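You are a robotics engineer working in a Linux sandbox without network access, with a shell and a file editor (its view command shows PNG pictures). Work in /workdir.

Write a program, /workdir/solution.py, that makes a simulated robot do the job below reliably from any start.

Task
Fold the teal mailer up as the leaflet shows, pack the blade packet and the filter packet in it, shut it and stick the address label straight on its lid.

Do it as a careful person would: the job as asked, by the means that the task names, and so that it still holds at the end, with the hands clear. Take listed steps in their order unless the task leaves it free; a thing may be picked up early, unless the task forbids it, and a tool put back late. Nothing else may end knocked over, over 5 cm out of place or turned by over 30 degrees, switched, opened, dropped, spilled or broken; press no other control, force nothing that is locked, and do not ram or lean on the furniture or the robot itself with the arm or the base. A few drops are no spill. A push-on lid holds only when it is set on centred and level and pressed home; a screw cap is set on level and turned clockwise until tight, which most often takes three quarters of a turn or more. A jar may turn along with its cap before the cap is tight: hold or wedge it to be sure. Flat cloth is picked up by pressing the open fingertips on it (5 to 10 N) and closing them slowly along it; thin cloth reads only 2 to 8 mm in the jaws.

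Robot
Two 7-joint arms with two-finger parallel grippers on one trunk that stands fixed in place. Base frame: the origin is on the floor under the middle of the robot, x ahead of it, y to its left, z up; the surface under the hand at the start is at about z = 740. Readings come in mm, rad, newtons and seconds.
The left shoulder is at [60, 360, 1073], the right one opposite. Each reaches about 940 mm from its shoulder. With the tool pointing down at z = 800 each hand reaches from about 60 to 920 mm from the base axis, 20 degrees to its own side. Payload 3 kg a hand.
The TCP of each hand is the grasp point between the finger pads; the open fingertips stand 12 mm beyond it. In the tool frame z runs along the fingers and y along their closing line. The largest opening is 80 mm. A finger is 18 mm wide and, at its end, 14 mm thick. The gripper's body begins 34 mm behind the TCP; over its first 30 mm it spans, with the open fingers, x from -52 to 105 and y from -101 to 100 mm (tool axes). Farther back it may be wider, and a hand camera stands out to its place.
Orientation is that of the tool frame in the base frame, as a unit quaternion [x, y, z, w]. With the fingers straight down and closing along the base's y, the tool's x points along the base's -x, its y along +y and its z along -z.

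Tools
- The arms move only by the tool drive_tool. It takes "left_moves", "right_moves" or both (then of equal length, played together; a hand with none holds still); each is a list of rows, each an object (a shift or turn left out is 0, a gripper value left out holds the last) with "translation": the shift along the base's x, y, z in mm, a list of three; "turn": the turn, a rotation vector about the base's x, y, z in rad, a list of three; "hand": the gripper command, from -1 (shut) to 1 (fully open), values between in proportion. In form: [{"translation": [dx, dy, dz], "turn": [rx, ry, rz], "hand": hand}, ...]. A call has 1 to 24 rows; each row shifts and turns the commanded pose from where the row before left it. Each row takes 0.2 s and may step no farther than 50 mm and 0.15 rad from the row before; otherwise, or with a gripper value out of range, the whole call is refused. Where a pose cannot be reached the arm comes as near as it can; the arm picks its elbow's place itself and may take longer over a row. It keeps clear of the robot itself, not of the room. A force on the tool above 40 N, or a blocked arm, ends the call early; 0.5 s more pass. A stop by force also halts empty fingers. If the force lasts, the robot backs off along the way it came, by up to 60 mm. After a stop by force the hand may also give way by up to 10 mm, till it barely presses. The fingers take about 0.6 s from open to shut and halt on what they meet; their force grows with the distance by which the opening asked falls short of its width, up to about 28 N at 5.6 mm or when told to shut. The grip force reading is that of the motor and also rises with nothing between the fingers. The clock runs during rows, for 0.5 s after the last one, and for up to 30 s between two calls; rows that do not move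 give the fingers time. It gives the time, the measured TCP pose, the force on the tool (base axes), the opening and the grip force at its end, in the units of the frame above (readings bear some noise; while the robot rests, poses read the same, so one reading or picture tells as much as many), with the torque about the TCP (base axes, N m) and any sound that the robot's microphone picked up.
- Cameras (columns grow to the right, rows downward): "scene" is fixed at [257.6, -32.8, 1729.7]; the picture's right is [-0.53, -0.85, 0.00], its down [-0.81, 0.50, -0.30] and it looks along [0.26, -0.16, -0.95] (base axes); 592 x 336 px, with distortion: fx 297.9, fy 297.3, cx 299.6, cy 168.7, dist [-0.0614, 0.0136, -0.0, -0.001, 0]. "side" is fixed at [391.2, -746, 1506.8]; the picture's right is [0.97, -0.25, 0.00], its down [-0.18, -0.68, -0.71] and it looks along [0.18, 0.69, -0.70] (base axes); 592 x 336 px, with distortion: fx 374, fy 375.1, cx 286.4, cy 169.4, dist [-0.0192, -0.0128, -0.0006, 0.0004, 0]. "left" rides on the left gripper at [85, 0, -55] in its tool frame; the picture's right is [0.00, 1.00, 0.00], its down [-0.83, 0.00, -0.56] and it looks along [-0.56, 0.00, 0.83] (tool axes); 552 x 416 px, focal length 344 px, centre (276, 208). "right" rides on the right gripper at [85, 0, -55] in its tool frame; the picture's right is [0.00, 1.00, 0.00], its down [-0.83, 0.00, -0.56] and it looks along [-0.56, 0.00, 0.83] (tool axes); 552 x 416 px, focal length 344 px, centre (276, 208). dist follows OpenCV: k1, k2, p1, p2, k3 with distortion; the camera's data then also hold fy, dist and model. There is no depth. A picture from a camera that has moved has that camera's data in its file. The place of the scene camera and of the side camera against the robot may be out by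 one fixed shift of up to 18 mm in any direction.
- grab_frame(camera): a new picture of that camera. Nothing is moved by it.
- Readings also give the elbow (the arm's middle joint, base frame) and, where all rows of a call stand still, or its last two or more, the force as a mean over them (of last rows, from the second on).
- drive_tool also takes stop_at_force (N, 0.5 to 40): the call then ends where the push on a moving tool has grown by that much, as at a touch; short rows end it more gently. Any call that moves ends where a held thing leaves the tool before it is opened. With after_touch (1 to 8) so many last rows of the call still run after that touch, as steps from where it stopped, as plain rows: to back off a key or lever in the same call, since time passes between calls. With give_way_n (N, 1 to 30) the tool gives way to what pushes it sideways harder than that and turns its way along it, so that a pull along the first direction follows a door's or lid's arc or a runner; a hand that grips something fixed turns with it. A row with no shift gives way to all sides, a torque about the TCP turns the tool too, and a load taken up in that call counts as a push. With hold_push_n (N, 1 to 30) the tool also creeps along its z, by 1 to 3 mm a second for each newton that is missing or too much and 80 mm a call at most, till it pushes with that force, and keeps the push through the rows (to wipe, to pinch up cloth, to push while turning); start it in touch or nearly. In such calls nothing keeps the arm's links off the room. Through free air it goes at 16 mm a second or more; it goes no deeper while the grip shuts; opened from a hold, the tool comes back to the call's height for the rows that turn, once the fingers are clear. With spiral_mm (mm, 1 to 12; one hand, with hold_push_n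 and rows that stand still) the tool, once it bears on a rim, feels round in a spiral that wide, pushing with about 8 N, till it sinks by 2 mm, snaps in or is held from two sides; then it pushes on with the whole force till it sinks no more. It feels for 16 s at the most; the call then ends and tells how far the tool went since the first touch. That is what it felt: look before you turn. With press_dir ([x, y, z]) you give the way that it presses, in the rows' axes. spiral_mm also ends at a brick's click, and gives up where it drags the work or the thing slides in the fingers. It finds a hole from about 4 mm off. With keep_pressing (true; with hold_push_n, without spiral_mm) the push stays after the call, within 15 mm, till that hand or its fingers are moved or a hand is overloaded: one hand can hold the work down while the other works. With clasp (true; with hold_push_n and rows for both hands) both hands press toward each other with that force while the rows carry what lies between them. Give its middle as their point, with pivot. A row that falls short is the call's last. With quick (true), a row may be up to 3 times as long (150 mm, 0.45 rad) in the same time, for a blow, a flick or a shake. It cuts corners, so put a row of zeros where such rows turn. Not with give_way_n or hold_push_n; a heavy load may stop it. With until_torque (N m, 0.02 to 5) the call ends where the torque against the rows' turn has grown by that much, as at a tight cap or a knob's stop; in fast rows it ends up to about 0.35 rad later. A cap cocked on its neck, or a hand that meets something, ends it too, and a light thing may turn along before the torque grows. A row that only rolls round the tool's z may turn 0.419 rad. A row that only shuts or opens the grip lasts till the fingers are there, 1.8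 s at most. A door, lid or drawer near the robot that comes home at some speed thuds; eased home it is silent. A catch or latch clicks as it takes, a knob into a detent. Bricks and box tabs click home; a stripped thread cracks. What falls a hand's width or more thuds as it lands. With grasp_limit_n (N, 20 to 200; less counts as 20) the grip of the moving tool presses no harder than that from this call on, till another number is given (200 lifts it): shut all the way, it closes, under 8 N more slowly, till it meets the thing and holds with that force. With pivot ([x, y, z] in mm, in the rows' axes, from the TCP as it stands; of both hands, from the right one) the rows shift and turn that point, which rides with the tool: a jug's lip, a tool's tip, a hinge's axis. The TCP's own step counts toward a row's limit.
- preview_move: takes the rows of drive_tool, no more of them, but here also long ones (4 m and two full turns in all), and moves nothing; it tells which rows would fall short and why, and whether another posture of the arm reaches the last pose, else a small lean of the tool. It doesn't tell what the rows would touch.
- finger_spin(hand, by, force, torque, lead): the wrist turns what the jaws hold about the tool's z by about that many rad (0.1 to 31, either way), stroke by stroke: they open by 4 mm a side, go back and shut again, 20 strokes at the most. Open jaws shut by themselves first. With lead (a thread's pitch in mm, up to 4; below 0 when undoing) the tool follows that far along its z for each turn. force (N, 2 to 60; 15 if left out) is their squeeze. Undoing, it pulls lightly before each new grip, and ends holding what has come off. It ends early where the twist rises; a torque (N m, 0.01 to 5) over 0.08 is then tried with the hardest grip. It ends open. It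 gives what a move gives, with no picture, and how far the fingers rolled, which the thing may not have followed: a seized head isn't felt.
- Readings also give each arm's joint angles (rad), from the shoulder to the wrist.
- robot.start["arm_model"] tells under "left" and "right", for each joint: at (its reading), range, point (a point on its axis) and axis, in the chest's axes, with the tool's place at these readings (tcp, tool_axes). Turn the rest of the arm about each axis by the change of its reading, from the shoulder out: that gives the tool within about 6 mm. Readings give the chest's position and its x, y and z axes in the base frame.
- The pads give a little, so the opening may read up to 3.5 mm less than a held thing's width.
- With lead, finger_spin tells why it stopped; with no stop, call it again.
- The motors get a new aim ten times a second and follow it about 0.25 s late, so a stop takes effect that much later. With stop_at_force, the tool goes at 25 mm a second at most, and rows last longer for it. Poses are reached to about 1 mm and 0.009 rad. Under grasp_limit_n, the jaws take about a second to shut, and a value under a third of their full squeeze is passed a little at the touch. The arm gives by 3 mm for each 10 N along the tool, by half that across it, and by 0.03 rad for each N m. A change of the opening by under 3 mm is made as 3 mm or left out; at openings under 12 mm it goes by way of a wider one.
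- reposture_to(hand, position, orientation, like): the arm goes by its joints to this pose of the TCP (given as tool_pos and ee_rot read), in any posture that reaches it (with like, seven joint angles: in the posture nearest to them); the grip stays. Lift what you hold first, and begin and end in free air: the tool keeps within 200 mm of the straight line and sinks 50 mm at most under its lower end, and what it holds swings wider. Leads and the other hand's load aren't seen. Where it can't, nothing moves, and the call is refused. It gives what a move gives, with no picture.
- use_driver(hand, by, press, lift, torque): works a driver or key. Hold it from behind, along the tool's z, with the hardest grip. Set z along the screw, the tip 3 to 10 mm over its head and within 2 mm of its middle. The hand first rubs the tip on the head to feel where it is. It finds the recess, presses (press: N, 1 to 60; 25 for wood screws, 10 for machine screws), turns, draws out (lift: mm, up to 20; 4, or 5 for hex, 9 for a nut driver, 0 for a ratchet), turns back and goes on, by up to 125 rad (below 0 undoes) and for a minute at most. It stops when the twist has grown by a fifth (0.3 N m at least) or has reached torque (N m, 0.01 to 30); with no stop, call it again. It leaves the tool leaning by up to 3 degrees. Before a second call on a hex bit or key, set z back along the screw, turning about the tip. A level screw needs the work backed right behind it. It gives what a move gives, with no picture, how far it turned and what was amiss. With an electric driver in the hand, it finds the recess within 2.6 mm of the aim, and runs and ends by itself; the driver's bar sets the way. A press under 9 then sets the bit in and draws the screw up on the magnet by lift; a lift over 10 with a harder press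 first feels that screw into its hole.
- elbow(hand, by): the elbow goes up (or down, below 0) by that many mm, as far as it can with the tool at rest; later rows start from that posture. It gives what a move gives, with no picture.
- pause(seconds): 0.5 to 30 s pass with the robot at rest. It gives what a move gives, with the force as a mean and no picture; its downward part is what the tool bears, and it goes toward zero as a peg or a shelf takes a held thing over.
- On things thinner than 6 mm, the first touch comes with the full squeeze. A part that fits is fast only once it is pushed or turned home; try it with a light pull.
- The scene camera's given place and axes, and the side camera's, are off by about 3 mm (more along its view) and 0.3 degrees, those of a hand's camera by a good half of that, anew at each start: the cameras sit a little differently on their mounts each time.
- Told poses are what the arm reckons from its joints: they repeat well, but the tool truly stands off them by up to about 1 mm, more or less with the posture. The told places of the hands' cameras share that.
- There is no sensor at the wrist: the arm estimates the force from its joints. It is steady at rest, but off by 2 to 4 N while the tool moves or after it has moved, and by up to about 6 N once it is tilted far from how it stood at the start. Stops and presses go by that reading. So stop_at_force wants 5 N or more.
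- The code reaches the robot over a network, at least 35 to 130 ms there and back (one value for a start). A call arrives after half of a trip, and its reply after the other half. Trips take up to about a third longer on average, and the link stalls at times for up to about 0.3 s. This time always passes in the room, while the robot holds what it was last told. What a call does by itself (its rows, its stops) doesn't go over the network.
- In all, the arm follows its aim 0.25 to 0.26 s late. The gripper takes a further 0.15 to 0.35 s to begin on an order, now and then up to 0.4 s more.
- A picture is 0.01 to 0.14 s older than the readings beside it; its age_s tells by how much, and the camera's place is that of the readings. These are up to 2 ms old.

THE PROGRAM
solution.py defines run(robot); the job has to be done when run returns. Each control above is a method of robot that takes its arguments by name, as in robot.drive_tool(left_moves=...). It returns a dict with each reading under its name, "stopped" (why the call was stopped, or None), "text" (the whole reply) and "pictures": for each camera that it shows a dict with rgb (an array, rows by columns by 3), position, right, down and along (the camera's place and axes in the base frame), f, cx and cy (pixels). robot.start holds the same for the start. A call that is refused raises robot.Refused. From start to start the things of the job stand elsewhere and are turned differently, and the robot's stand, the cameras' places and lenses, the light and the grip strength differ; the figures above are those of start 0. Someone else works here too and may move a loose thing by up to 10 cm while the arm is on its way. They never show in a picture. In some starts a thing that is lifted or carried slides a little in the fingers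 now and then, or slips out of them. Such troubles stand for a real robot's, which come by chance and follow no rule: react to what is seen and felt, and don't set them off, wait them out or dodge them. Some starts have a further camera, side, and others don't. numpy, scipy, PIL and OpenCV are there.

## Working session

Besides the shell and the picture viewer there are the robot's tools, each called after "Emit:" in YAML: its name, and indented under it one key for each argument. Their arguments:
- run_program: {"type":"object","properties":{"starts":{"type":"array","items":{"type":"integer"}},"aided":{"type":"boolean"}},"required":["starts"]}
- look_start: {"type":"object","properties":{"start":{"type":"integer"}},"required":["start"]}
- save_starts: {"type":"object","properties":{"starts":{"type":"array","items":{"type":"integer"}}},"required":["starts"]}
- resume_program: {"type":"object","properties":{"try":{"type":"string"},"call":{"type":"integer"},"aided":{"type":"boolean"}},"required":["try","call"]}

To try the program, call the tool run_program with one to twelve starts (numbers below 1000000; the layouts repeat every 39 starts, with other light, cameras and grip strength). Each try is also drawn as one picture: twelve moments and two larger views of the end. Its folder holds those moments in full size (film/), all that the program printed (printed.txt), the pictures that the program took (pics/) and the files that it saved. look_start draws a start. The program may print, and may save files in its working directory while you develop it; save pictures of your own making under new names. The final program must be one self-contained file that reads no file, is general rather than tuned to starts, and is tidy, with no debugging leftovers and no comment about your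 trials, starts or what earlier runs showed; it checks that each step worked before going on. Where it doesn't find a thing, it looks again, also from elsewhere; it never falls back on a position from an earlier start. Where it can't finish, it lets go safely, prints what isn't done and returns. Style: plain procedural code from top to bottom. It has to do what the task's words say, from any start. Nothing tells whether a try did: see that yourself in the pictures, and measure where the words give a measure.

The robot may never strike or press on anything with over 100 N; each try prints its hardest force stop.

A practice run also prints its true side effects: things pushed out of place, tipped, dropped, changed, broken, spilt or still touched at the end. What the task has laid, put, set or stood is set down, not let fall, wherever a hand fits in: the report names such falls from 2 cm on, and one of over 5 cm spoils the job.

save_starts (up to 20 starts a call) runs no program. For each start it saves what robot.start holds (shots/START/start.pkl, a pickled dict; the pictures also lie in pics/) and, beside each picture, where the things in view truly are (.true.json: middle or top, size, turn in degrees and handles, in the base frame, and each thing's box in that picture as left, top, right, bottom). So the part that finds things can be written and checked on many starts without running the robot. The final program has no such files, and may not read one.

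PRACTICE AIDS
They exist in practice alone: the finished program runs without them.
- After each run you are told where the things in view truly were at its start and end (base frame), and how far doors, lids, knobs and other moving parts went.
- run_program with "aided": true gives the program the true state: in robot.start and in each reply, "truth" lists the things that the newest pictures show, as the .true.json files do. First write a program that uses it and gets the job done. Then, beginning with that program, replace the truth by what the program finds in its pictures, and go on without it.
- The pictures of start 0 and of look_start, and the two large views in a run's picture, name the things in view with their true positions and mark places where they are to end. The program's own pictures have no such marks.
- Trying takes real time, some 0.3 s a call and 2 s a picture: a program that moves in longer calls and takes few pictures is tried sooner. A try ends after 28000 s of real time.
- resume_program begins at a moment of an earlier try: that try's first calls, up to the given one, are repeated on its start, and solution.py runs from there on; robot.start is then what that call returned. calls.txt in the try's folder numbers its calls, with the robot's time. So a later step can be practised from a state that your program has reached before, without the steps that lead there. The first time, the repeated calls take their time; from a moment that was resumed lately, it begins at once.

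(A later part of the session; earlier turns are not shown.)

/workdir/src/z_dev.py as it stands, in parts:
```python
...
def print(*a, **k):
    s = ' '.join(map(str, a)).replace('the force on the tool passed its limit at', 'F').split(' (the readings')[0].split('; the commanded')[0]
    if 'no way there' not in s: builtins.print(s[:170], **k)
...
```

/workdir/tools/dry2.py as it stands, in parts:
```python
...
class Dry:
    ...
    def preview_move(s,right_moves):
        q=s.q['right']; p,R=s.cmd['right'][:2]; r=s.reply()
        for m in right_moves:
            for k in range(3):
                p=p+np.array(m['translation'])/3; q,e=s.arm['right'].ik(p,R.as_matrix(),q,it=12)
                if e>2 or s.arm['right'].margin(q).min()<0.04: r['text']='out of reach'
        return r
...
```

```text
truly, parts that move: teal mailer right lid wing turns from 90 (shut) to 0 (open) degrees: 0 at the start, 0 to 156.3 on the way, 92.8 at the end; teal mailer left back ear turns from 90 (shut) to 0 (open) degrees: 0 at the start, -0.2 to 134.9 on the way, 89.5 at the end; teal mailer right back ear turns from 90 (shut) to 0 (open) degrees: 0 at the start, -0.4 to 135.4 on the way, 89.5 at the end; teal mailer left inner wall turns from 90 (shut) to 0 (open) degrees: 0 at the start, -0.1 to 108.2 on the way, 90.1 at the end; teal mailer left wall top turns from 90 (shut) to 0 (open) degrees: 0 at the start, -0.1 to 98.8 on the way, 89.2 at the end; teal mailer left lid wing turns from 90 (shut) to 0 (open) degrees: 0 at the start, 0 to 153 on the way, 90.8 at the end; teal mailer left outer wall turns from 90 (shut) to 0 (open) degrees: -0 at the start, -0.2 to 90.5 on the way, 89.5 at the end; teal mailer right inner wall turns from 90 (shut) to 0 (open) degrees: 0 at the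 start, -0.3 to 104.6 on the way, 90.3 at the end
Trying from elsewhere: reposture_to was refused: it found no way there; nothing moved
Trying from elsewhere: reposture_to was refused: it found no way there; nothing moved
Trying from elsewhere: reposture_to was refused: it found no way there; nothing moved
Trying from elsewhere: reposture_to was refused: it found no way there; nothing moved
Trying from elsewhere: reposture_to was refused: it found no way there; nothing moved
Trying from elsewhere: reposture_to was refused: it found no way there; nothing moved
Trying from elsewhere: reposture_to was refused: it found no way there; nothing moved
Trying from elsewhere: reposture_to was refused: it found no way there; nothing moved
Trying from elsewhere: reposture_to was refused: it found no way there; nothing moved
Trying from elsewhere: reposture_to was refused: it found no way there; nothing moved
Trying from elsewhere: reposture_to was refused: it found no way there; nothing moved
Trying from elsewhere: reposture_to was refused: it found no way there; nothing moved
The mailer is folded, packed, shut and labelled.

start 939: the program ran to its end; ended at 1102 s after 566 calls; force stops 1, the hardest at 40 N; side effects: none; picture: runs/092_start939/film.png
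truly, at the start (base frame, mm): teal mailer middle [592.0, -120.0, 741.0], turned -88.0 degrees; blade packet middle [707.0, 251.0, 748.0], turned 86.0 degrees; teal mailer inside top [596.0, -120.0, 743.0], turned -88.0 degrees; filter packet middle [643.0, 153.0, 748.0], turned 1.0 degrees; address label middle [622.0, -409.0, 815.0], turned -62.0 degrees; teal mailer left inner wall middle [584.0, 62.0, 741.0], turned to 0.0 degrees (shut 90.0, open 0.0); teal mailer left wall top middle [585.0, 30.0, 741.0], turned to 0.0 degrees (shut 90.0, open 0.0); red charging lead middle [553.0, 355.0, 743.0]; teal mailer right front ear middle [514.0, -232.0, 741.0], turned to -0.0 degrees (shut 90.0, open 0.0); teal mailer left front ear middle [505.0, -15.0, 741.0], turned to -0.0 degrees (shut 90.0, open 0.0); teal mailer right wall top middle [598.0, -269.0, 741.0], turned to 0.0 degrees (shut 90.0, open 0.0); teal mailer right outer wall middle [596.0, -237.0, 741.0], turned to -0.0 degrees (shut 90.0, open 0.0); teal mailer right inner wall middle [599.0, -301.0, 741.0], turned to 0.0 degrees (shut 90.0, open 0.0); teal mailer left outer wall middle [587.0, -2.0, 741.0], turned to -0.0 degrees (shut 90.0, open 0.0); label feeder middle [663.0, -388.0, 777.0], turned -62.0 degrees; yellow charging plug middle [674.0, 331.0, 746.0], turned -90.0 degrees
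truly, at the end (base frame, mm): teal mailer middle [536.0, -39.0, 741.0], turned 86.0 degrees; blade packet middle [506.0, -38.0, 751.0], turned 87.0 degrees; teal mailer inside top [532.0, -39.0, 743.0], turned 86.0 degrees; filter packet middle [547.0, -42.0, 751.0], turned 86.0 degrees; address label middle [535.0, -22.0, 799.0], turned -94.0 degrees; teal mailer right wall top middle [542.0, 46.0, 799.0], turned to 93.7 degrees (shut 90.0, open 0.0); teal mailer left wall top middle [530.0, -124.0, 800.0], turned to 88.4 degrees (shut 90.0, open 0.0); teal mailer right outer wall middle [542.0, 49.0, 771.0], turned to 89.5 degrees (shut 90.0, open 0.0); teal mailer left outer wall middle [530.0, -128.0, 771.0], turned to 89.5 degrees (shut 90.0, open 0.0); teal mailer right lid wing middle [541.0, 36.0, 776.0], turned to 93.9 degrees (shut 90.0, open 0.0); teal mailer left lid wing middle [530.0, -115.0, 776.0], turned to 91.6 degrees (shut 90.0, open 0.0); teal mailer right back ear middle [512.0, 48.0, 769.0], turned to 89.5 degrees (shut 90.0, open 0.0); label feeder middle [663.0, -388.0, 777.0], turned -62.0 degrees; teal mailer right inner wall middle [542.0, 42.0, 771.0], turned to 85.6 degrees (shut 90.0, open 0.0); teal mailer left front ear middle [561.0, -126.0, 769.0], turned to 89.5 degrees (shut 90.0, open 0.0); teal mailer left inner wall middle [530.0, -120.0, 771.0], turned to 90.9 degrees (shut 90.0, open 0.0)
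truly, parts that move: teal mailer left inner wall turns from 90 (shut) to 0 (open) degrees: 0 at the start, 0 to 110.2 on the way, 90.9 at the end; teal mailer left wall top turns from 90 (shut) to 0 (open) degrees: 0 at the start, 0 to 98.5 on the way, 88.4 at the end; teal mailer right front ear turns from 90 (shut) to 0 (open) degrees: -0 at the start, -58.2 to 151.7 on the way, 89.5 at the end; teal mailer left front ear turns from 90 (shut) to 0 (open) degrees: -0 at the start, -58.2 to 150 on the way, 89.5 at the end; teal mailer right wall top turns from 90 (shut) to 0 (open) degrees: 0 at the start, -0.7 to 98.9 on the way, 93.7 at the end; teal mailer right outer wall turns from 90 (shut) to 0 (open) degrees: -0 at the start, -1.8 to 90.5 on the way, 89.5 at the end; teal mailer right inner wall turns from 90 (shut) to 0 (open) degrees: 0 at the start, -0.6 to 105.3 on the way, 85.6 at the end; teal mailer left outer wall turns from 90 (shut) to 0 (open) degrees: -0 at the start, -0 to 90.5 on the way, 89.5 at the end
Trouble with folding the front: stopped in row 10 (right hand): the force on the tool passed its limit at 40 N (the readings are from after the stop); the commanded pose is now the measured one
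The mailer is folded, packed, shut and labelled.

start 942: the program ran to its end; ended at 1081 s after 532 calls; force stops 0; side effects: none; picture: runs/092_start942/film.png
truly, at the start (base frame, mm): teal mailer middle [581.0, -101.0, 741.0], turned 68.0 degrees; blade packet middle [570.0, 259.0, 748.0], turned -81.0 degrees; teal mailer inside top [577.0, -100.0, 743.0], turned 68.0 degrees; filter packet middle [756.0, 263.0, 748.0], turned -16.0 degrees; address label middle [611.0, -366.0, 815.0], turned -86.0 degrees; teal mailer left wall top middle [525.0, -240.0, 741.0], turned to 0.0 degrees (shut 90.0, open 0.0); teal mailer left outer wall middle [537.0, -210.0, 741.0], turned to -0.0 degrees (shut 90.0, open 0.0); teal mailer left inner wall middle [513.0, -269.0, 741.0], turned to 0.0 degrees (shut 90.0, open 0.0); teal mailer left front ear middle [616.0, -232.0, 741.0], turned to -0.0 degrees (shut 90.0, open 0.0); label feeder middle [656.0, -362.0, 777.0], turned -86.0 degrees; teal mailer left back ear middle [465.0, -171.0, 741.0], turned to 0.0 degrees (shut 90.0, open 0.0); teal mailer front wall middle [658.0, -132.0, 741.0], turned to 0.0 degrees (shut 90.0, open 0.0); teal mailer back wall middle [504.0, -70.0, 741.0], turned to -0.0 degrees (shut 90.0, open 0.0); teal mailer left lid wing middle [391.0, -130.0, 741.0], turned to 0.0 degrees (shut 90.0, open 0.0); teal mailer lid middle [429.0, -39.0, 741.0], turned to -0.0 degrees (shut 90.0, open 0.0); teal mailer right front ear middle [698.0, -31.0, 741.0], turned to -0.0 degrees (shut 90.0, open 0.0)
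truly, at the end (base frame, mm): teal mailer middle [538.0, -41.0, 741.0], turned 87.0 degrees; blade packet middle [509.0, -40.0, 751.0], turned -93.0 degrees; teal mailer inside top [534.0, -41.0, 743.0], turned 87.0 degrees; filter packet middle [550.0, -43.0, 751.0], turned 87.0 degrees; address label middle [540.0, -22.0, 799.0], turned -93.0 degrees; teal mailer right wall top middle [543.0, 44.0, 800.0], turned to 88.4 degrees (shut 90.0, open 0.0); teal mailer left wall top middle [534.0, -126.0, 800.0], turned to 88.3 degrees (shut 90.0, open 0.0); label feeder middle [656.0, -362.0, 777.0], turned -86.0 degrees; teal mailer right outer wall middle [543.0, 47.0, 771.0], turned to 89.5 degrees (shut 90.0, open 0.0); teal mailer left outer wall middle [534.0, -130.0, 771.0], turned to 89.5 degrees (shut 90.0, open 0.0); teal mailer right lid wing middle [542.0, 34.0, 776.0], turned to 93.2 degrees (shut 90.0, open 0.0); teal mailer left lid wing middle [534.0, -118.0, 776.0], turned to 89.7 degrees (shut 90.0, open 0.0); teal mailer right inner wall middle [543.0, 40.0, 771.0], turned to 90.9 degrees (shut 90.0, open 0.0); teal mailer right back ear middle [513.0, 45.0, 769.0], turned to 89.5 degrees (shut 90.0, open 0.0); teal mailer left inner wall middle [534.0, -123.0, 771.0], turned to 91.0 degrees (shut 90.0, open 0.0); teal mailer left front ear middle [565.0, -128.0, 769.0], turned to 89.5 degrees (shut 90.0, open 0.0)
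truly, parts that move: teal mailer left wall top turns from 90 (shut) to 0 (open) degrees: 0 at the start, 0 to 99 on the way, 88.3 at the end; teal mailer left outer wall turns from 90 (shut) to 0 (open) degrees: -0 at the start, -0.2 to 90.5 on the way, 89.5 at the end; teal mailer left inner wall turns from 90 (shut) to 0 (open) degrees: 0 at the start, 0 to 108 on the way, 91 at the end; teal mailer left front ear turns from 90 (shut) to 0 (open) degrees: -0 at the start, -53.6 to 149 on the way, 89.5 at the end; teal mailer left back ear turns from 90 (shut) to 0 (open) degrees: 0 at the start, -0.8 to 134.2 on the way, 89.5 at the end; teal mailer front wall turns from 90 (shut) to 0 (open) degrees: 0 at the start, 0 to 153.3 on the way, 89.1 at the end; teal mailer back wall turns from 90 (shut) to 0 (open) degrees: -0 at the start, -0.2 to 134.1 on the way, 91.3 at the end; teal mailer left lid wing turns from 90 (shut) to 0 (open) degrees: 0 at the start, 0 to 151.9 on the way, 89.7 at the end
The mailer is folded, packed, shut and labelled.

start 945: the program ran to its end; ended at 1049 s after 516 calls; force stops 0; side effects: none; picture: runs/092_start945/film.png
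truly, at the start (base frame, mm): teal mailer middle [422.0, -48.0, 741.0], turned -100.0 degrees; blade packet middle [518.0, 233.0, 748.0], turned -61.0 degrees; teal mailer inside top [426.0, -49.0, 743.0], turned -100.0 degrees; filter packet middle [640.0, 225.0, 748.0], turned 93.0 degrees; address label middle [580.0, -327.0, 815.0], turned -100.0 degrees; label feeder middle [624.0, -336.0, 777.0], turned -100.0 degrees; teal mailer right lid wing middle [567.0, -174.0, 741.0], turned to 0.0 degrees (shut 90.0, open 0.0); yellow charging plug middle [524.0, 331.0, 746.0], turned -90.0 degrees; mailer leaflet middle [779.0, -90.0, 885.0], turned -90.0 degrees; yellow charging plug middle [524.0, 379.0, 746.0], turned -90.0 degrees; teal mailer right back ear middle [483.0, -170.0, 741.0], turned to 0.0 degrees (shut 90.0, open 0.0); teal mailer tuck flap middle [660.0, -92.0, 741.0], turned to -0.0 degrees (shut 90.0, open 0.0); yellow charging plug middle [524.0, 439.0, 746.0], turned -90.0 degrees; teal mailer right inner wall middle [390.0, -227.0, 741.0], turned to 0.0 degrees (shut 90.0, open 0.0); teal mailer lid middle [584.0, -78.0, 741.0], turned to -0.0 degrees (shut 90.0, open 0.0); teal mailer right wall top middle [395.0, -196.0, 741.0], turned to 0.0 degrees (shut 90.0, open 0.0)
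truly, at the end (base frame, mm): teal mailer middle [476.0, -40.0, 741.0], turned 86.0 degrees; blade packet middle [447.0, -40.0, 751.0], turned -94.0 degrees; teal mailer inside top [472.0, -40.0, 743.0], turned 86.0 degrees; filter packet middle [488.0, -41.0, 751.0], turned -94.0 degrees; address label middle [474.0, -20.0, 799.0], turned -96.0 degrees; teal mailer left wall top middle [470.0, -125.0, 800.0], turned to 89.2 degrees (shut 90.0, open 0.0); teal mailer right wall top middle [482.0, 45.0, 800.0], turned to 89.5 degrees (shut 90.0, open 0.0); teal mailer left outer wall middle [470.0, -129.0, 771.0], turned to 89.5 degrees (shut 90.0, open 0.0); teal mailer left lid wing middle [470.0, -116.0, 776.0], turned to 92.4 degrees (shut 90.0, open 0.0); teal mailer right outer wall middle [482.0, 48.0, 771.0], turned to 89.5 degrees (shut 90.0, open 0.0); label feeder middle [624.0, -336.0, 777.0], turned -100.0 degrees; teal mailer left front ear middle [501.0, -127.0, 769.0], turned to 89.5 degrees (shut 90.0, open 0.0); teal mailer left inner wall middle [471.0, -122.0, 771.0], turned to 90.1 degrees (shut 90.0, open 0.0); teal mailer right lid wing middle [481.0, 35.0, 776.0], turned to 93.3 degrees (shut 90.0, open 0.0); teal mailer right inner wall middle [482.0, 41.0, 771.0], turned to 89.8 degrees (shut 90.0, open 0.0); teal mailer right back ear middle [453.0, 47.0, 769.0], turned to 89.5 degrees (shut 90.0, open 0.0)
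truly, parts that move: teal mailer right lid wing turns from 90 (shut) to 0 (open) degrees: 0 at the start, 0 to 157.4 on the way, 93.3 at the end; teal mailer right back ear turns from 90 (shut) to 0 (open) degrees: 0 at the start, -1.3 to 135 on the way, 89.5 at the end; teal mailer tuck flap turns from 90 (shut) to 0 (open) degrees: -0 at the start, -17.2 to 171.9 on the way, 88.4 at the end; teal mailer right inner wall turns from 90 (shut) to 0 (open) degrees: 0 at the start, 0 to 106.6 on the way, 89.8 at the end; teal mailer lid turns from 90 (shut) to 0 (open) degrees: -0 at the start, -133.4 to 91.5 on the way, 91.2 at the end; teal mailer right wall top turns from 90 (shut) to 0 (open) degrees: 0 at the start, 0 to 98.9 on the way, 89.5 at the end; teal mailer left inner wall turns from 90 (shut) to 0 (open) degrees: 0 at the start, 0 to 107.9 on the way, 90.1 at the end; teal mailer left wall top turns from 90 (shut) to 0 (open) degrees: 0 at the start, 0 to 98.8 on the way, 89.2 at the end
The mailer is folded, packed, shut and labelled.

start 947: the program ran to its end; ended at 1168 s after 574 calls; force stops 1, the hardest at 40 N; side effects: none; picture: runs/092_start947/film.png
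truly, at the start (base frame, mm): teal mailer middle [649.0, -23.0, 741.0], turned 115.0 degrees; blade packet middle [574.0, 231.0, 748.0], turned -33.0 degrees; teal mailer inside top [645.0, -25.0, 743.0], turned 115.0 degrees; filter packet middle [721.0, 278.0, 748.0], turned 99.0 degrees; address label middle [681.0, -314.0, 815.0], turned -114.0 degrees; teal mailer right inner wall middle [572.0, 141.0, 741.0], turned to 0.0 degrees (shut 90.0, open 0.0); teal mailer right wall top middle [585.0, 112.0, 741.0], turned to 0.0 degrees (shut 90.0, open 0.0); teal mailer right outer wall middle [599.0, 83.0, 741.0], turned to -0.0 degrees (shut 90.0, open 0.0); teal mailer right back ear middle [529.0, 40.0, 741.0], turned to 0.0 degrees (shut 90.0, open 0.0); teal mailer right front ear middle [677.0, 110.0, 741.0], turned to -0.0 degrees (shut 90.0, open 0.0); teal mailer left lid wing middle [541.0, -182.0, 741.0], turned to 0.0 degrees (shut 90.0, open 0.0); teal mailer right lid wing middle [458.0, -5.0, 741.0], turned to 0.0 degrees (shut 90.0, open 0.0); teal mailer lid middle [500.0, -93.0, 741.0], turned to -0.0 degrees (shut 90.0, open 0.0); teal mailer tuck flap middle [430.0, -126.0, 741.0], turned to -0.0 degrees (shut 90.0, open 0.0); teal mailer left back ear middle [621.0, -156.0, 741.0], turned to 0.0 degrees (shut 90.0, open 0.0); red charging lead middle [603.0, 405.0, 743.0]
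truly, at the end (base frame, mm): teal mailer middle [539.0, -43.0, 741.0], turned 87.0 degrees; blade packet middle [509.0, -41.0, 751.0], turned -92.0 degrees; teal mailer inside top [535.0, -43.0, 743.0], turned 87.0 degrees; filter packet middle [551.0, -43.0, 751.0], turned 88.0 degrees; address label middle [539.0, -21.0, 799.0], turned -93.0 degrees; teal mailer left wall top middle [535.0, -128.0, 800.0], turned to 88.9 degrees (shut 90.0, open 0.0); teal mailer right wall top middle [543.0, 42.0, 800.0], turned to 88.7 degrees (shut 90.0, open 0.0); teal mailer left outer wall middle [535.0, -131.0, 771.0], turned to 89.5 degrees (shut 90.0, open 0.0); teal mailer left lid wing middle [535.0, -119.0, 776.0], turned to 92.1 degrees (shut 90.0, open 0.0); teal mailer left inner wall middle [535.0, -124.0, 771.0], turned to 90.4 degrees (shut 90.0, open 0.0); teal mailer left front ear middle [566.0, -129.0, 769.0], turned to 89.5 degrees (shut 90.0, open 0.0); teal mailer right outer wall middle [543.0, 45.0, 771.0], turned to 89.5 degrees (shut 90.0, open 0.0); teal mailer right lid wing middle [542.0, 33.0, 776.0], turned to 91.9 degrees (shut 90.0, open 0.0); teal mailer left back ear middle [506.0, -127.0, 769.0], turned to 89.5 degrees (shut 90.0, open 0.0); teal mailer right inner wall middle [543.0, 38.0, 771.0], turned to 90.6 degrees (shut 90.0, open 0.0); teal mailer right back ear middle [514.0, 43.0, 769.0], turned to 89.5 degrees (shut 90.0, open 0.0)
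truly, parts that move: teal mailer right inner wall turns from 90 (shut) to 0 (open) degrees: 0 at the start, -0.1 to 107.8 on the way, 90.6 at the end; teal mailer right wall top turns from 90 (shut) to 0 (open) degrees: 0 at the start, -0.2 to 99.1 on the way, 88.7 at the end; teal mailer right outer wall turns from 90 (shut) to 0 (open) degrees: -0 at the start, -0.8 to 90.4 on the way, 89.5 at the end; teal mailer right back ear turns from 90 (shut) to 0 (open) degrees: 0 at the start, -0.1 to 135 on the way, 89.5 at the end; teal mailer right front ear turns from 90 (shut) to 0 (open) degrees: -0 at the start, -53.5 to 151.1 on the way, 89.5 at the end; teal mailer left lid wing turns from 90 (shut) to 0 (open) degrees: 0 at the start, 0 to 154.9 on the way, 92.1 at the end; teal mailer right lid wing turns from 90 (shut) to 0 (open) degrees: 0 at the start, 0 to 154.5 on the way, 91.9 at the end; teal mailer lid turns from 90 (shut) to 0 (open) degrees: -0 at the start, -130.4 to 91.5 on the way, 91.2 at the end
Trouble with folding the front: stopped in row 9 (left hand): the force on the tool passed its limit at 40 N (the readings are from after the stop); the commanded pose is now the measured one
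While backing off: a pose was out of reach
The mailer is folded, packed, shut and labelled.

start 955: the program ran to its end; ended at 992 s after 484 calls; force stops 0; side effects: none; picture: runs/092_start955/film.png
truly, at the start (base frame, mm): teal mailer middle [587.0, 2.0, 741.0], turned -52.0 degrees; blade packet middle [676.0, 278.0, 748.0], turned 6.0 degrees; teal mailer inside top [590.0, 4.0, 743.0], turned -52.0 degrees; filter packet middle [555.0, 288.0, 748.0], turned -15.0 degrees; address label middle [700.0, -352.0, 815.0], turned -98.0 degrees; teal mailer left inner wall middle [474.0, 144.0, 741.0], turned to 0.0 degrees (shut 90.0, open 0.0); teal mailer right front ear middle [590.0, -134.0, 741.0], turned to -0.0 degrees (shut 90.0, open 0.0); teal mailer left wall top middle [494.0, 119.0, 741.0], turned to 0.0 degrees (shut 90.0, open 0.0); label feeder middle [745.0, -358.0, 777.0], turned -98.0 degrees; teal mailer left back ear middle [584.0, 137.0, 741.0], turned to 0.0 degrees (shut 90.0, open 0.0); teal mailer right inner wall middle [699.0, -141.0, 741.0], turned to 0.0 degrees (shut 90.0, open 0.0); teal mailer right wall top middle [679.0, -116.0, 741.0], turned to 0.0 degrees (shut 90.0, open 0.0); teal mailer left outer wall middle [514.0, 94.0, 741.0], turned to -0.0 degrees (shut 90.0, open 0.0); teal mailer right outer wall middle [659.0, -91.0, 741.0], turned to -0.0 degrees (shut 90.0, open 0.0); teal mailer left lid wing middle [656.0, 181.0, 741.0], turned to 0.0 degrees (shut 90.0, open 0.0); red charging lead middle [603.0, 355.0, 743.0]
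truly, at the end (base frame, mm): teal mailer middle [538.0, -44.0, 741.0], turned 85.0 degrees; blade packet middle [511.0, -40.0, 751.0], turned -94.0 degrees; teal mailer inside top [534.0, -44.0, 743.0], turned 85.0 degrees; filter packet middle [553.0, -46.0, 751.0], turned 85.0 degrees; address label middle [538.0, -24.0, 799.0], turned -93.0 degrees; teal mailer left wall top middle [531.0, -129.0, 800.0], turned to 89.3 degrees (shut 90.0, open 0.0); teal mailer right wall top middle [545.0, 41.0, 800.0], turned to 89.7 degrees (shut 90.0, open 0.0); teal mailer left outer wall middle [530.0, -132.0, 771.0], turned to 89.5 degrees (shut 90.0, open 0.0); teal mailer left lid wing middle [531.0, -120.0, 776.0], turned to 91.9 degrees (shut 90.0, open 0.0); teal mailer right outer wall middle [545.0, 44.0, 771.0], turned to 89.5 degrees (shut 90.0, open 0.0); teal mailer left front ear middle [561.0, -132.0, 769.0], turned to 89.5 degrees (shut 90.0, open 0.0); teal mailer right lid wing middle [544.0, 32.0, 776.0], turned to 92.3 degrees (shut 90.0, open 0.0); teal mailer left inner wall middle [531.0, -125.0, 771.0], turned to 90.0 degrees (shut 90.0, open 0.0); teal mailer right back ear middle [516.0, 43.0, 769.0], turned to 89.5 degrees (shut 90.0, open 0.0); teal mailer right inner wall middle [545.0, 37.0, 771.0], turned to 89.6 degrees (shut 90.0, open 0.0); teal mailer left back ear middle [501.0, -127.0, 769.0], turned to 89.5 degrees (shut 90.0, open 0.0)
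truly, parts that move: teal mailer left inner wall turns from 90 (shut) to 0 (open) degrees: 0 at the start, 0 to 107.9 on the way, 90 at the end; teal mailer right front ear turns from 90 (shut) to 0 (open) degrees: -0 at the start, -60.9 to 149.9 on the way, 89.5 at the end; teal mailer left wall top turns from 90 (shut) to 0 (open) degrees: 0 at the start, 0 to 99.2 on the way, 89.3 at the end; teal mailer left back ear turns from 90 (shut) to 0 (open) degrees: 0 at the start, -0.5 to 135.1 on the way, 89.5 at the end; teal mailer right inner wall turns from 90 (shut) to 0 (open) degrees: 0 at the start, -0.3 to 105.5 on the way, 89.6 at the end; teal mailer right wall top turns from 90 (shut) to 0 (open) degrees: 0 at the start, -0.4 to 99.1 on the way, 89.7 at the end; teal mailer left outer wall turns from 90 (shut) to 0 (open) degrees: -0 at the start, -0 to 90.4 on the way, 89.5 at the end; teal mailer right outer wall turns from 90 (shut) to 0 (open) degrees: -0 at the start, -1.8 to 90.5 on the way, 89.5 at the end
The mailer is folded, packed, shut and labelled.

start 958: the program ran to its end; ended at 1089 s after 562 calls; force stops 1, the hardest at 40 N; side effects: none; picture: runs/092_start958/film.png
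truly, at the start (base frame, mm): teal mailer middle [595.0, -57.0, 741.0], turned -65.0 degrees; blade packet middle [566.0, 318.0, 748.0], turned 147.0 degrees; teal mailer inside top [598.0, -56.0, 743.0], turned -65.0 degrees; filter packet middle [781.0, 197.0, 748.0], turned -73.0 degrees; address label middle [725.0, -317.0, 815.0], turned -62.0 degrees; teal mailer right front ear middle [567.0, -190.0, 741.0], turned to -0.0 degrees (shut 90.0, open 0.0); yellow charging plug middle [674.0, 381.0, 746.0], turned -90.0 degrees; teal mailer front wall middle [520.0, -92.0, 741.0], turned to 0.0 degrees (shut 90.0, open 0.0); red charging lead middle [553.0, 405.0, 743.0]; yellow charging plug middle [674.0, 429.0, 746.0], turned -90.0 degrees; teal mailer right outer wall middle [644.0, -164.0, 741.0], turned to -0.0 degrees (shut 90.0, open 0.0); teal mailer right wall top middle [658.0, -193.0, 741.0], turned to 0.0 degrees (shut 90.0, open 0.0); teal mailer left inner wall middle [518.0, 107.0, 741.0], turned to 0.0 degrees (shut 90.0, open 0.0); teal mailer right inner wall middle [671.0, -222.0, 741.0], turned to 0.0 degrees (shut 90.0, open 0.0); teal mailer left front ear middle [475.0, 7.0, 741.0], turned to -0.0 degrees (shut 90.0, open 0.0); teal mailer left back ear middle [623.0, 76.0, 741.0], turned to 0.0 degrees (shut 90.0, open 0.0)
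truly, at the end (base frame, mm): teal mailer middle [541.0, -42.0, 741.0], turned 86.0 degrees; blade packet middle [514.0, -41.0, 751.0], turned 87.0 degrees; teal mailer inside top [537.0, -42.0, 743.0], turned 86.0 degrees; filter packet middle [557.0, -43.0, 751.0], turned -94.0 degrees; address label middle [540.0, -22.0, 799.0], turned -92.0 degrees; teal mailer right wall top middle [547.0, 43.0, 800.0], turned to 90.1 degrees (shut 90.0, open 0.0); teal mailer left wall top middle [535.0, -127.0, 800.0], turned to 88.5 degrees (shut 90.0, open 0.0); teal mailer right outer wall middle [547.0, 46.0, 771.0], turned to 89.5 degrees (shut 90.0, open 0.0); teal mailer left outer wall middle [535.0, -130.0, 771.0], turned to 89.5 degrees (shut 90.0, open 0.0); teal mailer right lid wing middle [546.0, 34.0, 776.0], turned to 92.0 degrees (shut 90.0, open 0.0); teal mailer left lid wing middle [535.0, -118.0, 776.0], turned to 91.4 degrees (shut 90.0, open 0.0); teal mailer left front ear middle [566.0, -129.0, 769.0], turned to 89.5 degrees (shut 90.0, open 0.0); teal mailer right inner wall middle [547.0, 39.0, 771.0], turned to 89.2 degrees (shut 90.0, open 0.0); teal mailer left inner wall middle [535.0, -123.0, 771.0], turned to 90.7 degrees (shut 90.0, open 0.0); teal mailer right back ear middle [517.0, 45.0, 769.0], turned to 89.5 degrees (shut 90.0, open 0.0); teal mailer right front ear middle [577.0, 41.0, 769.0], turned to 89.5 degrees (shut 90.0, open 0.0)
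truly, parts that move: teal mailer right front ear turns from 90 (shut) to 0 (open) degrees: -0 at the start, -59.3 to 151.4 on the way, 89.5 at the end; teal mailer front wall turns from 90 (shut) to 0 (open) degrees: 0 at the start, 0 to 155.3 on the way, 89.1 at the end; teal mailer right outer wall turns from 90 (shut) to 0 (open) degrees: -0 at the start, -1.7 to 90.4 on the way, 89.5 at the end; teal mailer right wall top turns from 90 (shut) to 0 (open) degrees: 0 at the start, -0.7 to 99 on the way, 90.1 at the end; teal mailer left inner wall turns from 90 (shut) to 0 (open) degrees: 0 at the start, 0 to 106.4 on the way, 90.7 at the end; teal mailer right inner wall turns from 90 (shut) to 0 (open) degrees: 0 at the start, -0.6 to 108.1 on the way, 89.2 at the end; teal mailer left front ear turns from 90 (shut) to 0 (open) degrees: -0 at the start, -60.2 to 149.8 on the way, 89.5 at the end; teal mailer left back ear turns from 90 (shut) to 0 (open) degrees: 0 at the start, -2 to 135 on the way, 89.5 at the end
Trouble with folding the front: stopped in row 2 (left hand): the force on the tool passed its limit at 40 N (the readings are from after the stop); the commanded pose is now the measured one
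Trying from elsewhere: reposture_to was refused: it found no way there; nothing moved
Trying from elsewhere: reposture_to was refused: it found no way there; nothing moved
Trying from elsewhere: reposture_to was refused: it found no way there; nothing moved
The mailer is folded, packed, shut and labelled.

start 962: the program ran to its end; ended at 75 s after 47 calls; force stops 0; side effects: none; picture: runs/092_start962/film.png
truly, at the start (base frame, mm): teal mailer middle [433.0, -33.0, 741.0], turned -86.0 degrees; blade packet middle [571.0, 187.0, 748.0], turned 8.0 degrees; teal mailer inside top [437.0, -32.0, 743.0], turned -86.0 degrees; filter packet middle [383.0, 232.0, 748.0], turned -21.0 degrees; address label middle [570.0, -335.0, 815.0], turned -83.0 degrees; label feeder middle [615.0, -330.0, 777.0], turned -83.0 degrees; teal mailer right inner wall middle [448.0, -214.0, 741.0], turned to 0.0 degrees (shut 90.0, open 0.0); teal mailer right back ear middle [523.0, -135.0, 741.0], turned to 0.0 degrees (shut 90.0, open 0.0); teal mailer right wall top middle [445.0, -182.0, 741.0], turned to 0.0 degrees (shut 90.0, open 0.0); teal mailer right lid wing middle [606.0, -118.0, 741.0], turned to 0.0 degrees (shut 90.0, open 0.0); teal mailer right outer wall middle [443.0, -150.0, 741.0], turned to -0.0 degrees (shut 90.0, open 0.0); yellow charging plug middle [574.0, 331.0, 746.0], turned -90.0 degrees; red charging lead middle [453.0, 355.0, 743.0]; yellow charging plug middle [574.0, 379.0, 746.0], turned -90.0 degrees; teal mailer right front ear middle [361.0, -147.0, 741.0], turned to -0.0 degrees (shut 90.0, open 0.0); mailer leaflet middle [826.0, -103.0, 885.0], turned -89.0 degrees
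truly, at the end (base frame, mm): teal mailer middle [433.0, -33.0, 741.0], turned -86.0 degrees; blade packet middle [496.0, 251.0, 748.0], turned 0.0 degrees; teal mailer inside top [437.0, -32.0, 743.0], turned -86.0 degrees; filter packet middle [615.0, 254.0, 748.0], turned 0.0 degrees; address label middle [570.0, -335.0, 815.0], turned -83.0 degrees; yellow charging plug middle [574.0, 331.0, 746.0], turned -90.0 degrees; yellow charging plug middle [574.0, 379.0, 746.0], turned -90.0 degrees; teal mailer left lid wing middle [590.0, 78.0, 741.0], turned to 0.0 degrees (shut 90.0, open 0.0); red charging lead middle [453.0, 355.0, 743.0]; yellow charging plug middle [574.0, 439.0, 746.0], turned -90.0 degrees; teal mailer left back ear middle [506.0, 82.0, 741.0], turned to 0.0 degrees (shut 90.0, open 0.0); teal mailer left inner wall middle [419.0, 148.0, 741.0], turned to 0.0 degrees (shut 90.0, open 0.0); teal mailer left wall top middle [422.0, 117.0, 741.0], turned to 0.0 degrees (shut 90.0, open 0.0); yellow charging plug middle [574.0, 487.0, 746.0], turned -90.0 degrees; label feeder middle [615.0, -330.0, 777.0], turned -83.0 degrees; teal mailer left outer wall middle [424.0, 85.0, 741.0], turned to -0.0 degrees (shut 90.0, open 0.0)
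truly, parts that move: teal mailer right inner wall turns from 90 (shut) to 0 (open) degrees: 0 at the start, 0 to 0 on the way, 0 at the end; teal mailer right back ear turns from 90 (shut) to 0 (open) degrees: 0 at the start, 0 to 0 on the way, 0 at the end; teal mailer right wall top turns from 90 (shut) to 0 (open) degrees: 0 at the start, 0 to 0 on the way, 0 at the end; teal mailer right lid wing turns from 90 (shut) to 0 (open) degrees: 0 at the start, 0 to 0 on the way, 0 at the end; teal mailer right outer wall turns from 90 (shut) to 0 (open) degrees: -0 at the start, -0 to -0 on the way, -0 at the end; teal mailer right front ear turns from 90 (shut) to 0 (open) degrees: -0 at the start, -0 to -0 on the way, -0 at the end; teal mailer back wall turns from 90 (shut) to 0 (open) degrees: -0 at the start, -0 to -0 on the way, -0 at the end; teal mailer lid turns from 90 (shut) to 0 (open) degrees: -0 at the start, -0 to -0 on the way, -0 at the end
Trying from elsewhere: a pose was out of reach
Trying from elsewhere: a pose was out of reach
While backing off: a pose was out of reach
Stopped (a pose was out of reach). Not done: folding the mailer, packing it, shutting it, labelling it.

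start 968: the program ran to its end; ended at 1052 s after 537 calls; force stops 0; side effects: none; picture: runs/092_start968/film.png
truly, at the start (base frame, mm): teal mailer middle [542.0, -45.0, 741.0], turned -93.0 degrees; blade packet middle [558.0, 264.0, 748.0], turned 160.0 degrees; teal mailer inside top [546.0, -45.0, 743.0], turned -93.0 degrees; filter packet middle [704.0, 206.0, 748.0], turned 163.0 degrees; address label middle [722.0, -280.0, 815.0], turned -65.0 degrees; teal mailer left inner wall middle [552.0, 137.0, 741.0], turned to 0.0 degrees (shut 90.0, open 0.0); teal mailer left wall top middle [550.0, 105.0, 741.0], turned to 0.0 degrees (shut 90.0, open 0.0); teal mailer left outer wall middle [548.0, 73.0, 741.0], turned to -0.0 degrees (shut 90.0, open 0.0); teal mailer left back ear middle [629.0, 59.0, 741.0], turned to 0.0 degrees (shut 90.0, open 0.0); teal mailer right back ear middle [617.0, -158.0, 741.0], turned to 0.0 degrees (shut 90.0, open 0.0); teal mailer left front ear middle [466.0, 68.0, 741.0], turned to -0.0 degrees (shut 90.0, open 0.0); teal mailer right wall top middle [534.0, -194.0, 741.0], turned to 0.0 degrees (shut 90.0, open 0.0); teal mailer right outer wall middle [535.0, -162.0, 741.0], turned to -0.0 degrees (shut 90.0, open 0.0); teal mailer right inner wall middle [532.0, -226.0, 741.0], turned to 0.0 degrees (shut 90.0, open 0.0); teal mailer right lid wing middle [701.0, -152.0, 741.0], turned to 0.0 degrees (shut 90.0, open 0.0); label feeder middle [763.0, -261.0, 777.0], turned -65.0 degrees
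truly, at the end (base frame, mm): teal mailer middle [538.0, -38.0, 741.0], turned 87.0 degrees; blade packet middle [506.0, -38.0, 751.0], turned 88.0 degrees; teal mailer inside top [534.0, -38.0, 743.0], turned 87.0 degrees; filter packet middle [550.0, -39.0, 751.0], turned -92.0 degrees; address label middle [536.0, -18.0, 799.0], turned -93.0 degrees; teal mailer left wall top middle [534.0, -123.0, 800.0], turned to 88.8 degrees (shut 90.0, open 0.0); teal mailer right wall top middle [541.0, 47.0, 800.0], turned to 89.1 degrees (shut 90.0, open 0.0); teal mailer left outer wall middle [534.0, -126.0, 771.0], turned to 89.5 degrees (shut 90.0, open 0.0); teal mailer left lid wing middle [533.0, -115.0, 776.0], turned to 90.1 degrees (shut 90.0, open 0.0); teal mailer right outer wall middle [542.0, 51.0, 771.0], turned to 89.5 degrees (shut 90.0, open 0.0); teal mailer right lid wing middle [540.0, 38.0, 776.0], turned to 93.0 degrees (shut 90.0, open 0.0); teal mailer left inner wall middle [534.0, -119.0, 771.0], turned to 90.5 degrees (shut 90.0, open 0.0); teal mailer left front ear middle [564.0, -124.0, 769.0], turned to 89.5 degrees (shut 90.0, open 0.0); teal mailer right inner wall middle [541.0, 43.0, 771.0], turned to 90.2 degrees (shut 90.0, open 0.0); teal mailer right back ear middle [512.0, 49.0, 769.0], turned to 89.5 degrees (shut 90.0, open 0.0); teal mailer left back ear middle [504.0, -122.0, 769.0], turned to 89.5 degrees (shut 90.0, open 0.0)
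truly, parts that move: teal mailer left inner wall turns from 90 (shut) to 0 (open) degrees: 0 at the start, 0 to 107.5 on the way, 90.5 at the end; teal mailer left wall top turns from 90 (shut) to 0 (open) degrees: 0 at the start, 0 to 99 on the way, 88.8 at the end; teal mailer left outer wall turns from 90 (shut) to 0 (open) degrees: -0 at the start, -0 to 90.4 on the way, 89.5 at the end; teal mailer left back ear turns from 90 (shut) to 0 (open) degrees: 0 at the start, -2.9 to 135 on the way, 89.5 at the end; teal mailer right back ear turns from 90 (shut) to 0 (open) degrees: 0 at the start, -1.2 to 134.6 on the way, 89.5 at the end; teal mailer left front ear turns from 90 (shut) to 0 (open) degrees: -0 at the start, -46.7 to 149.3 on the way, 89.5 at the end; teal mailer right wall top turns from 90 (shut) to 0 (open) degrees: 0 at the start, -0.4 to 99.2 on the way, 89.1 at the end; teal mailer right outer wall turns from 90 (shut) to 0 (open) degrees: -0 at the start, -0.3 to 90.4 on the way, 89.5 at the end
Trying from elsewhere: reposture_to was refused: it found no way there; nothing moved
Trying from elsewhere: reposture_to was refused: it found no way there; nothing moved
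The mailer is folded, packed, shut and labelled.

start 971: the program ran to its end; ended at 1071 s after 534 calls; force stops 0; side effects: none; picture: runs/092_start971/film.png
truly, at the start (base frame, mm): teal mailer middle [678.0, -31.0, 741.0], turned 37.0 degrees; blade packet middle [574.0, 271.0, 748.0], turned -27.0 degrees; teal mailer inside top [676.0, -28.0, 743.0], turned 37.0 degrees; filter packet middle [719.0, 303.0, 748.0], turned 62.0 degrees; address label middle [574.0, -268.0, 815.0], turned -89.0 degrees; label feeder middle [619.0, -267.0, 777.0], turned -89.0 degrees; teal mailer left inner wall middle [534.0, -142.0, 741.0], turned to 0.0 degrees (shut 90.0, open 0.0); teal mailer left front ear middle [641.0, -162.0, 741.0], turned to -0.0 degrees (shut 90.0, open 0.0); teal mailer left wall top middle [559.0, -122.0, 741.0], turned to 0.0 degrees (shut 90.0, open 0.0); teal mailer left outer wall middle [585.0, -103.0, 741.0], turned to -0.0 degrees (shut 90.0, open 0.0); teal mailer tuck flap middle [531.0, 161.0, 741.0], turned to -0.0 degrees (shut 90.0, open 0.0); teal mailer right lid wing middle [656.0, 159.0, 741.0], turned to 0.0 degrees (shut 90.0, open 0.0); teal mailer lid middle [578.0, 99.0, 741.0], turned to -0.0 degrees (shut 90.0, open 0.0); teal mailer left back ear middle [542.0, -33.0, 741.0], turned to 0.0 degrees (shut 90.0, open 0.0); teal mailer front wall middle [728.0, -97.0, 741.0], turned to 0.0 degrees (shut 90.0, open 0.0); teal mailer left lid wing middle [500.0, 40.0, 741.0], turned to 0.0 degrees (shut 90.0, open 0.0)
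truly, at the end (base frame, mm): teal mailer middle [535.0, -40.0, 741.0], turned 87.0 degrees; blade packet middle [504.0, -40.0, 751.0], turned -93.0 degrees; teal mailer inside top [531.0, -40.0, 743.0], turned 87.0 degrees; filter packet middle [545.0, -43.0, 751.0], turned 87.0 degrees; address label middle [532.0, -20.0, 799.0], turned -93.0 degrees; label feeder middle [619.0, -267.0, 777.0], turned -89.0 degrees; teal mailer left wall top middle [530.0, -125.0, 800.0], turned to 89.4 degrees (shut 90.0, open 0.0); teal mailer right wall top middle [540.0, 45.0, 800.0], turned to 89.6 degrees (shut 90.0, open 0.0); teal mailer left outer wall middle [530.0, -129.0, 771.0], turned to 89.5 degrees (shut 90.0, open 0.0); teal mailer right outer wall middle [540.0, 48.0, 771.0], turned to 89.5 degrees (shut 90.0, open 0.0); teal mailer left lid wing middle [530.0, -116.0, 776.0], turned to 92.1 degrees (shut 90.0, open 0.0); teal mailer right lid wing middle [539.0, 36.0, 776.0], turned to 92.3 degrees (shut 90.0, open 0.0); teal mailer left inner wall middle [530.0, -122.0, 771.0], turned to 89.8 degrees (shut 90.0, open 0.0); teal mailer left front ear middle [560.0, -127.0, 769.0], turned to 89.5 degrees (shut 90.0, open 0.0); teal mailer right inner wall middle [540.0, 41.0, 771.0], turned to 89.7 degrees (shut 90.0, open 0.0); teal mailer right back ear middle [510.0, 46.0, 769.0], turned to 89.5 degrees (shut 90.0, open 0.0)
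truly, parts that move: teal mailer left inner wall turns from 90 (shut) to 0 (open) degrees: 0 at the start, 0 to 108 on the way, 89.8 at the end; teal mailer left front ear turns from 90 (shut) to 0 (open) degrees: -0 at the start, -54.1 to 149.6 on the way, 89.5 at the end; teal mailer left wall top turns from 90 (shut) to 0 (open) degrees: 0 at the start, 0 to 98.9 on the way, 89.4 at the end; teal mailer left outer wall turns from 90 (shut) to 0 (open) degrees: -0 at the start, -0.1 to 90.5 on the way, 89.5 at the end; teal mailer tuck flap turns from 90 (shut) to 0 (open) degrees: -0 at the start, -16.9 to 172 on the way, 88.3 at the end; teal mailer right lid wing turns from 90 (shut) to 0 (open) degrees: 0 at the start, 0 to 155.1 on the way, 92.3 at the end; teal mailer lid turns from 90 (shut) to 0 (open) degrees: -0 at the start, -129 to 91.5 on the way, 91.2 at the end; teal mailer left back ear turns from 90 (shut) to 0 (open) degrees: 0 at the start, -0.2 to 135 on the way, 89.5 at the end
The mailer is folded, packed, shut and labelled.
```

```bash
cd /workdir; cat runs/092_start962/calls.txt | tr '\n' ';'; sed -n '/^def on_packet/,/^def bring_for_packing/p' src/c_steps.py; cat > solution.py <<'E'
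import numpy as np
def run(robot):
    r = robot.start
    print({k: v for k, v in r.items() if k.startswith('left') and k.endswith(('tool_pos','ee_rot','ft_force','finger_gap','joint angles','elbow'))}, r['stopped'])
    print(r['text'][:900])
    for rows in ([{'translation':[0,0,48]}]*3, [{'translation':[-20,0,40]}]*3, [{'translation':[0,-20,40]}]*3, [{'translation':[0,20,40]}]*3, [{'translation':[20,0,40]}]*3):
        print(rows[0], robot.preview_move(left_moves=rows)['text'][:500])
E
```

```text
1 2.2 s reposture_to;2 3.6 s drive_tool;3 3.8 s grab_frame;4 6.2 s reposture_to;5 7.6 s drive_tool;6 7.7 s grab_frame;7 12.0 s reposture_to;8 16.3 s reposture_to;9 17.7 s drive_tool;10 17.8 s grab_frame;11 17.9 s grab_frame;12 23.2 s reposture_to;13 26.7 s drive_tool;14 26.8 s grab_frame;15 28.4 s drive_tool;16 28.5 s grab_frame;17 30.2 s drive_tool;18 31.8 s drive_tool;19 33.9 s drive_tool;20 34.9 s drive_tool;21 36.8 s drive_tool;22 38.5 s drive_tool;23 40.6 s drive_tool;24 42.0 s drive_tool;25 44.0 s drive_tool;26 44.2 s grab_frame;27 45.5 s drive_tool;28 48.4 s reposture_to;29 51.4 s drive_tool;30 51.5 s grab_frame;31 53.4 s drive_tool;32 53.5 s grab_frame;33 55.2 s drive_tool;34 56.8 s drive_tool;35 58.8 s drive_tool;36 59.8 s drive_tool;37 62.7 s drive_tool;38 64.5 s drive_tool;39 66.5 s drive_tool;40 67.9 s drive_tool;41 69.8 s drive_tool;42 69.9 s grab_frame;43 71.1 s drive_tool;44 71.9 s drive_tool;45 72.8 s drive_tool;46 74.2 s drive_tool;47 75.2 s drive_tool;def on_packet(hold, pose, height=0, gap=None):
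    """The left hand's waypoint for this hold on a packet that is so high over this pose."""
    use_frame(pose)
    return at(hold['spot'] + raised(height), tool(hold['turn'], *hold['lean']), gap)


def travel(hold, pose, height, gap=None, step=35):
    """Take the left hand over a pose, turning it the way that its wrist allows."""
    (p0, R0), goal = S['aim']['left'], on_packet(hold, pose, height, gap)
    x, y, _ = R0.apply([1, 0, 0])
    turn = camera_azimuth(pose, hold) - (wrap(np.degrees(np.arctan2(y, x)) - 135) + 135)
    move({'left': [((p0 + goal[0]) / 2, about_z(turn / 2) * R0, gap), goal]}, step=step)


def come_over(name, ways):
    """Bring the open left hand down over a packet, following it in the hand's pictures; gives the hold to use."""
    stand_by('left', *S['pose'][name][:2], 0)
    for _ in range(4):
        planned = S['pose'][name]
        hold, room = best_hold(ways, planned, surroundings(name))
        if room < 0 < hold['gap']:
            raise Trouble(f'there is no room for the hand at the {name} packet')
        for height in (125, 45):
            travel(hold, S['pose'][name], height, 80)
            try:
                read_packet(name, [photograph('left')], S['pose'][name], 110)
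            except Trouble:
                if height == 45 and S['pose'][name] is planned:
                    raise
            if np.abs(S['pose'][name] - planned).max() > 12:
                move({'left': shifted('left', raised(125 - height))})
                break
        else:
            move({'left': on_packet(hold, S['pose'][name], 24, hold['gap'])}, step=15, rest=3)
            return hold
    raise Trouble(f'the {name} packet does not lie still')


def leave_packet(name, pose):
    S['pose'][name] = pose
    move({'left': shifted('left', raised(115))}, step=30)
    grip('left', 80)
    try:
        read_packet(name, [photograph('left')], pose, 60)
    except Trouble:
        look_for_packet(name)


def drag_clear(name):
    """Draw a packet out of a tight place with the fingertips on its top."""
    hold = come_over(name, drags())
    spot = roomier_spot(name, hold)
    move({'left': on_packet(hold, S['pose'][name], 3)}, step=8)
    press('left', 6, 6)
    move_pressing({'left': on_packet(hold, spot, tip('left')[2] - hold['spot'][2])}, 6, step=6)
    leave_packet(name, spot)


def check_packet_held():
    if not holds_packet():
        raise Trouble('the packet is not in the fingers')


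def take_packet(name, plain):
    hold = come_over(name, holds(name, plain))
    try:
        move({'left': on_packet(hold, S['pose'][name])}, stop_at_force=12)
    except Trouble:
        S['blocked'].append(hold['kind'])
        raise
    grip('left', 0, 4)
    check_packet_held()
    move({'left': shifted('left', raised(26))}, step=15)
    return hold


def set_packet_down(hold, pose, height):
    check_packet_held()
    lower_onto('left', on_packet(hold, pose, height))
    grip('left', reading('left', 'finger_gap') + 8, 4)


def easy_to_take(name, plain):
    """Whether there is room to grip a packet; a plain grip is one that also fits into the mailer."""
    return best_hold(holds(name, plain), S['pose'][name], surroundings(name))[1] > 4


def out_of_lane(name):
    return at_pose(S['pose'][name], packet_points(name, 0))[:, 1].min() > lane_side()


def move_aside(name):
    """Lay a packet on bare table beside the lane."""
    if not easy_to_take(name, False):
        drag_clear(name)
    hold = take_packet(name, False)
    spot = free_spot(name, {**hold, 'gap': reading('left', 'finger_gap') + 10})
    travel(hold, spot, 28)
    set_packet_down(hold, spot, 0.5)
    leave_packet(name, spot)


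def bring_for_packing():
```

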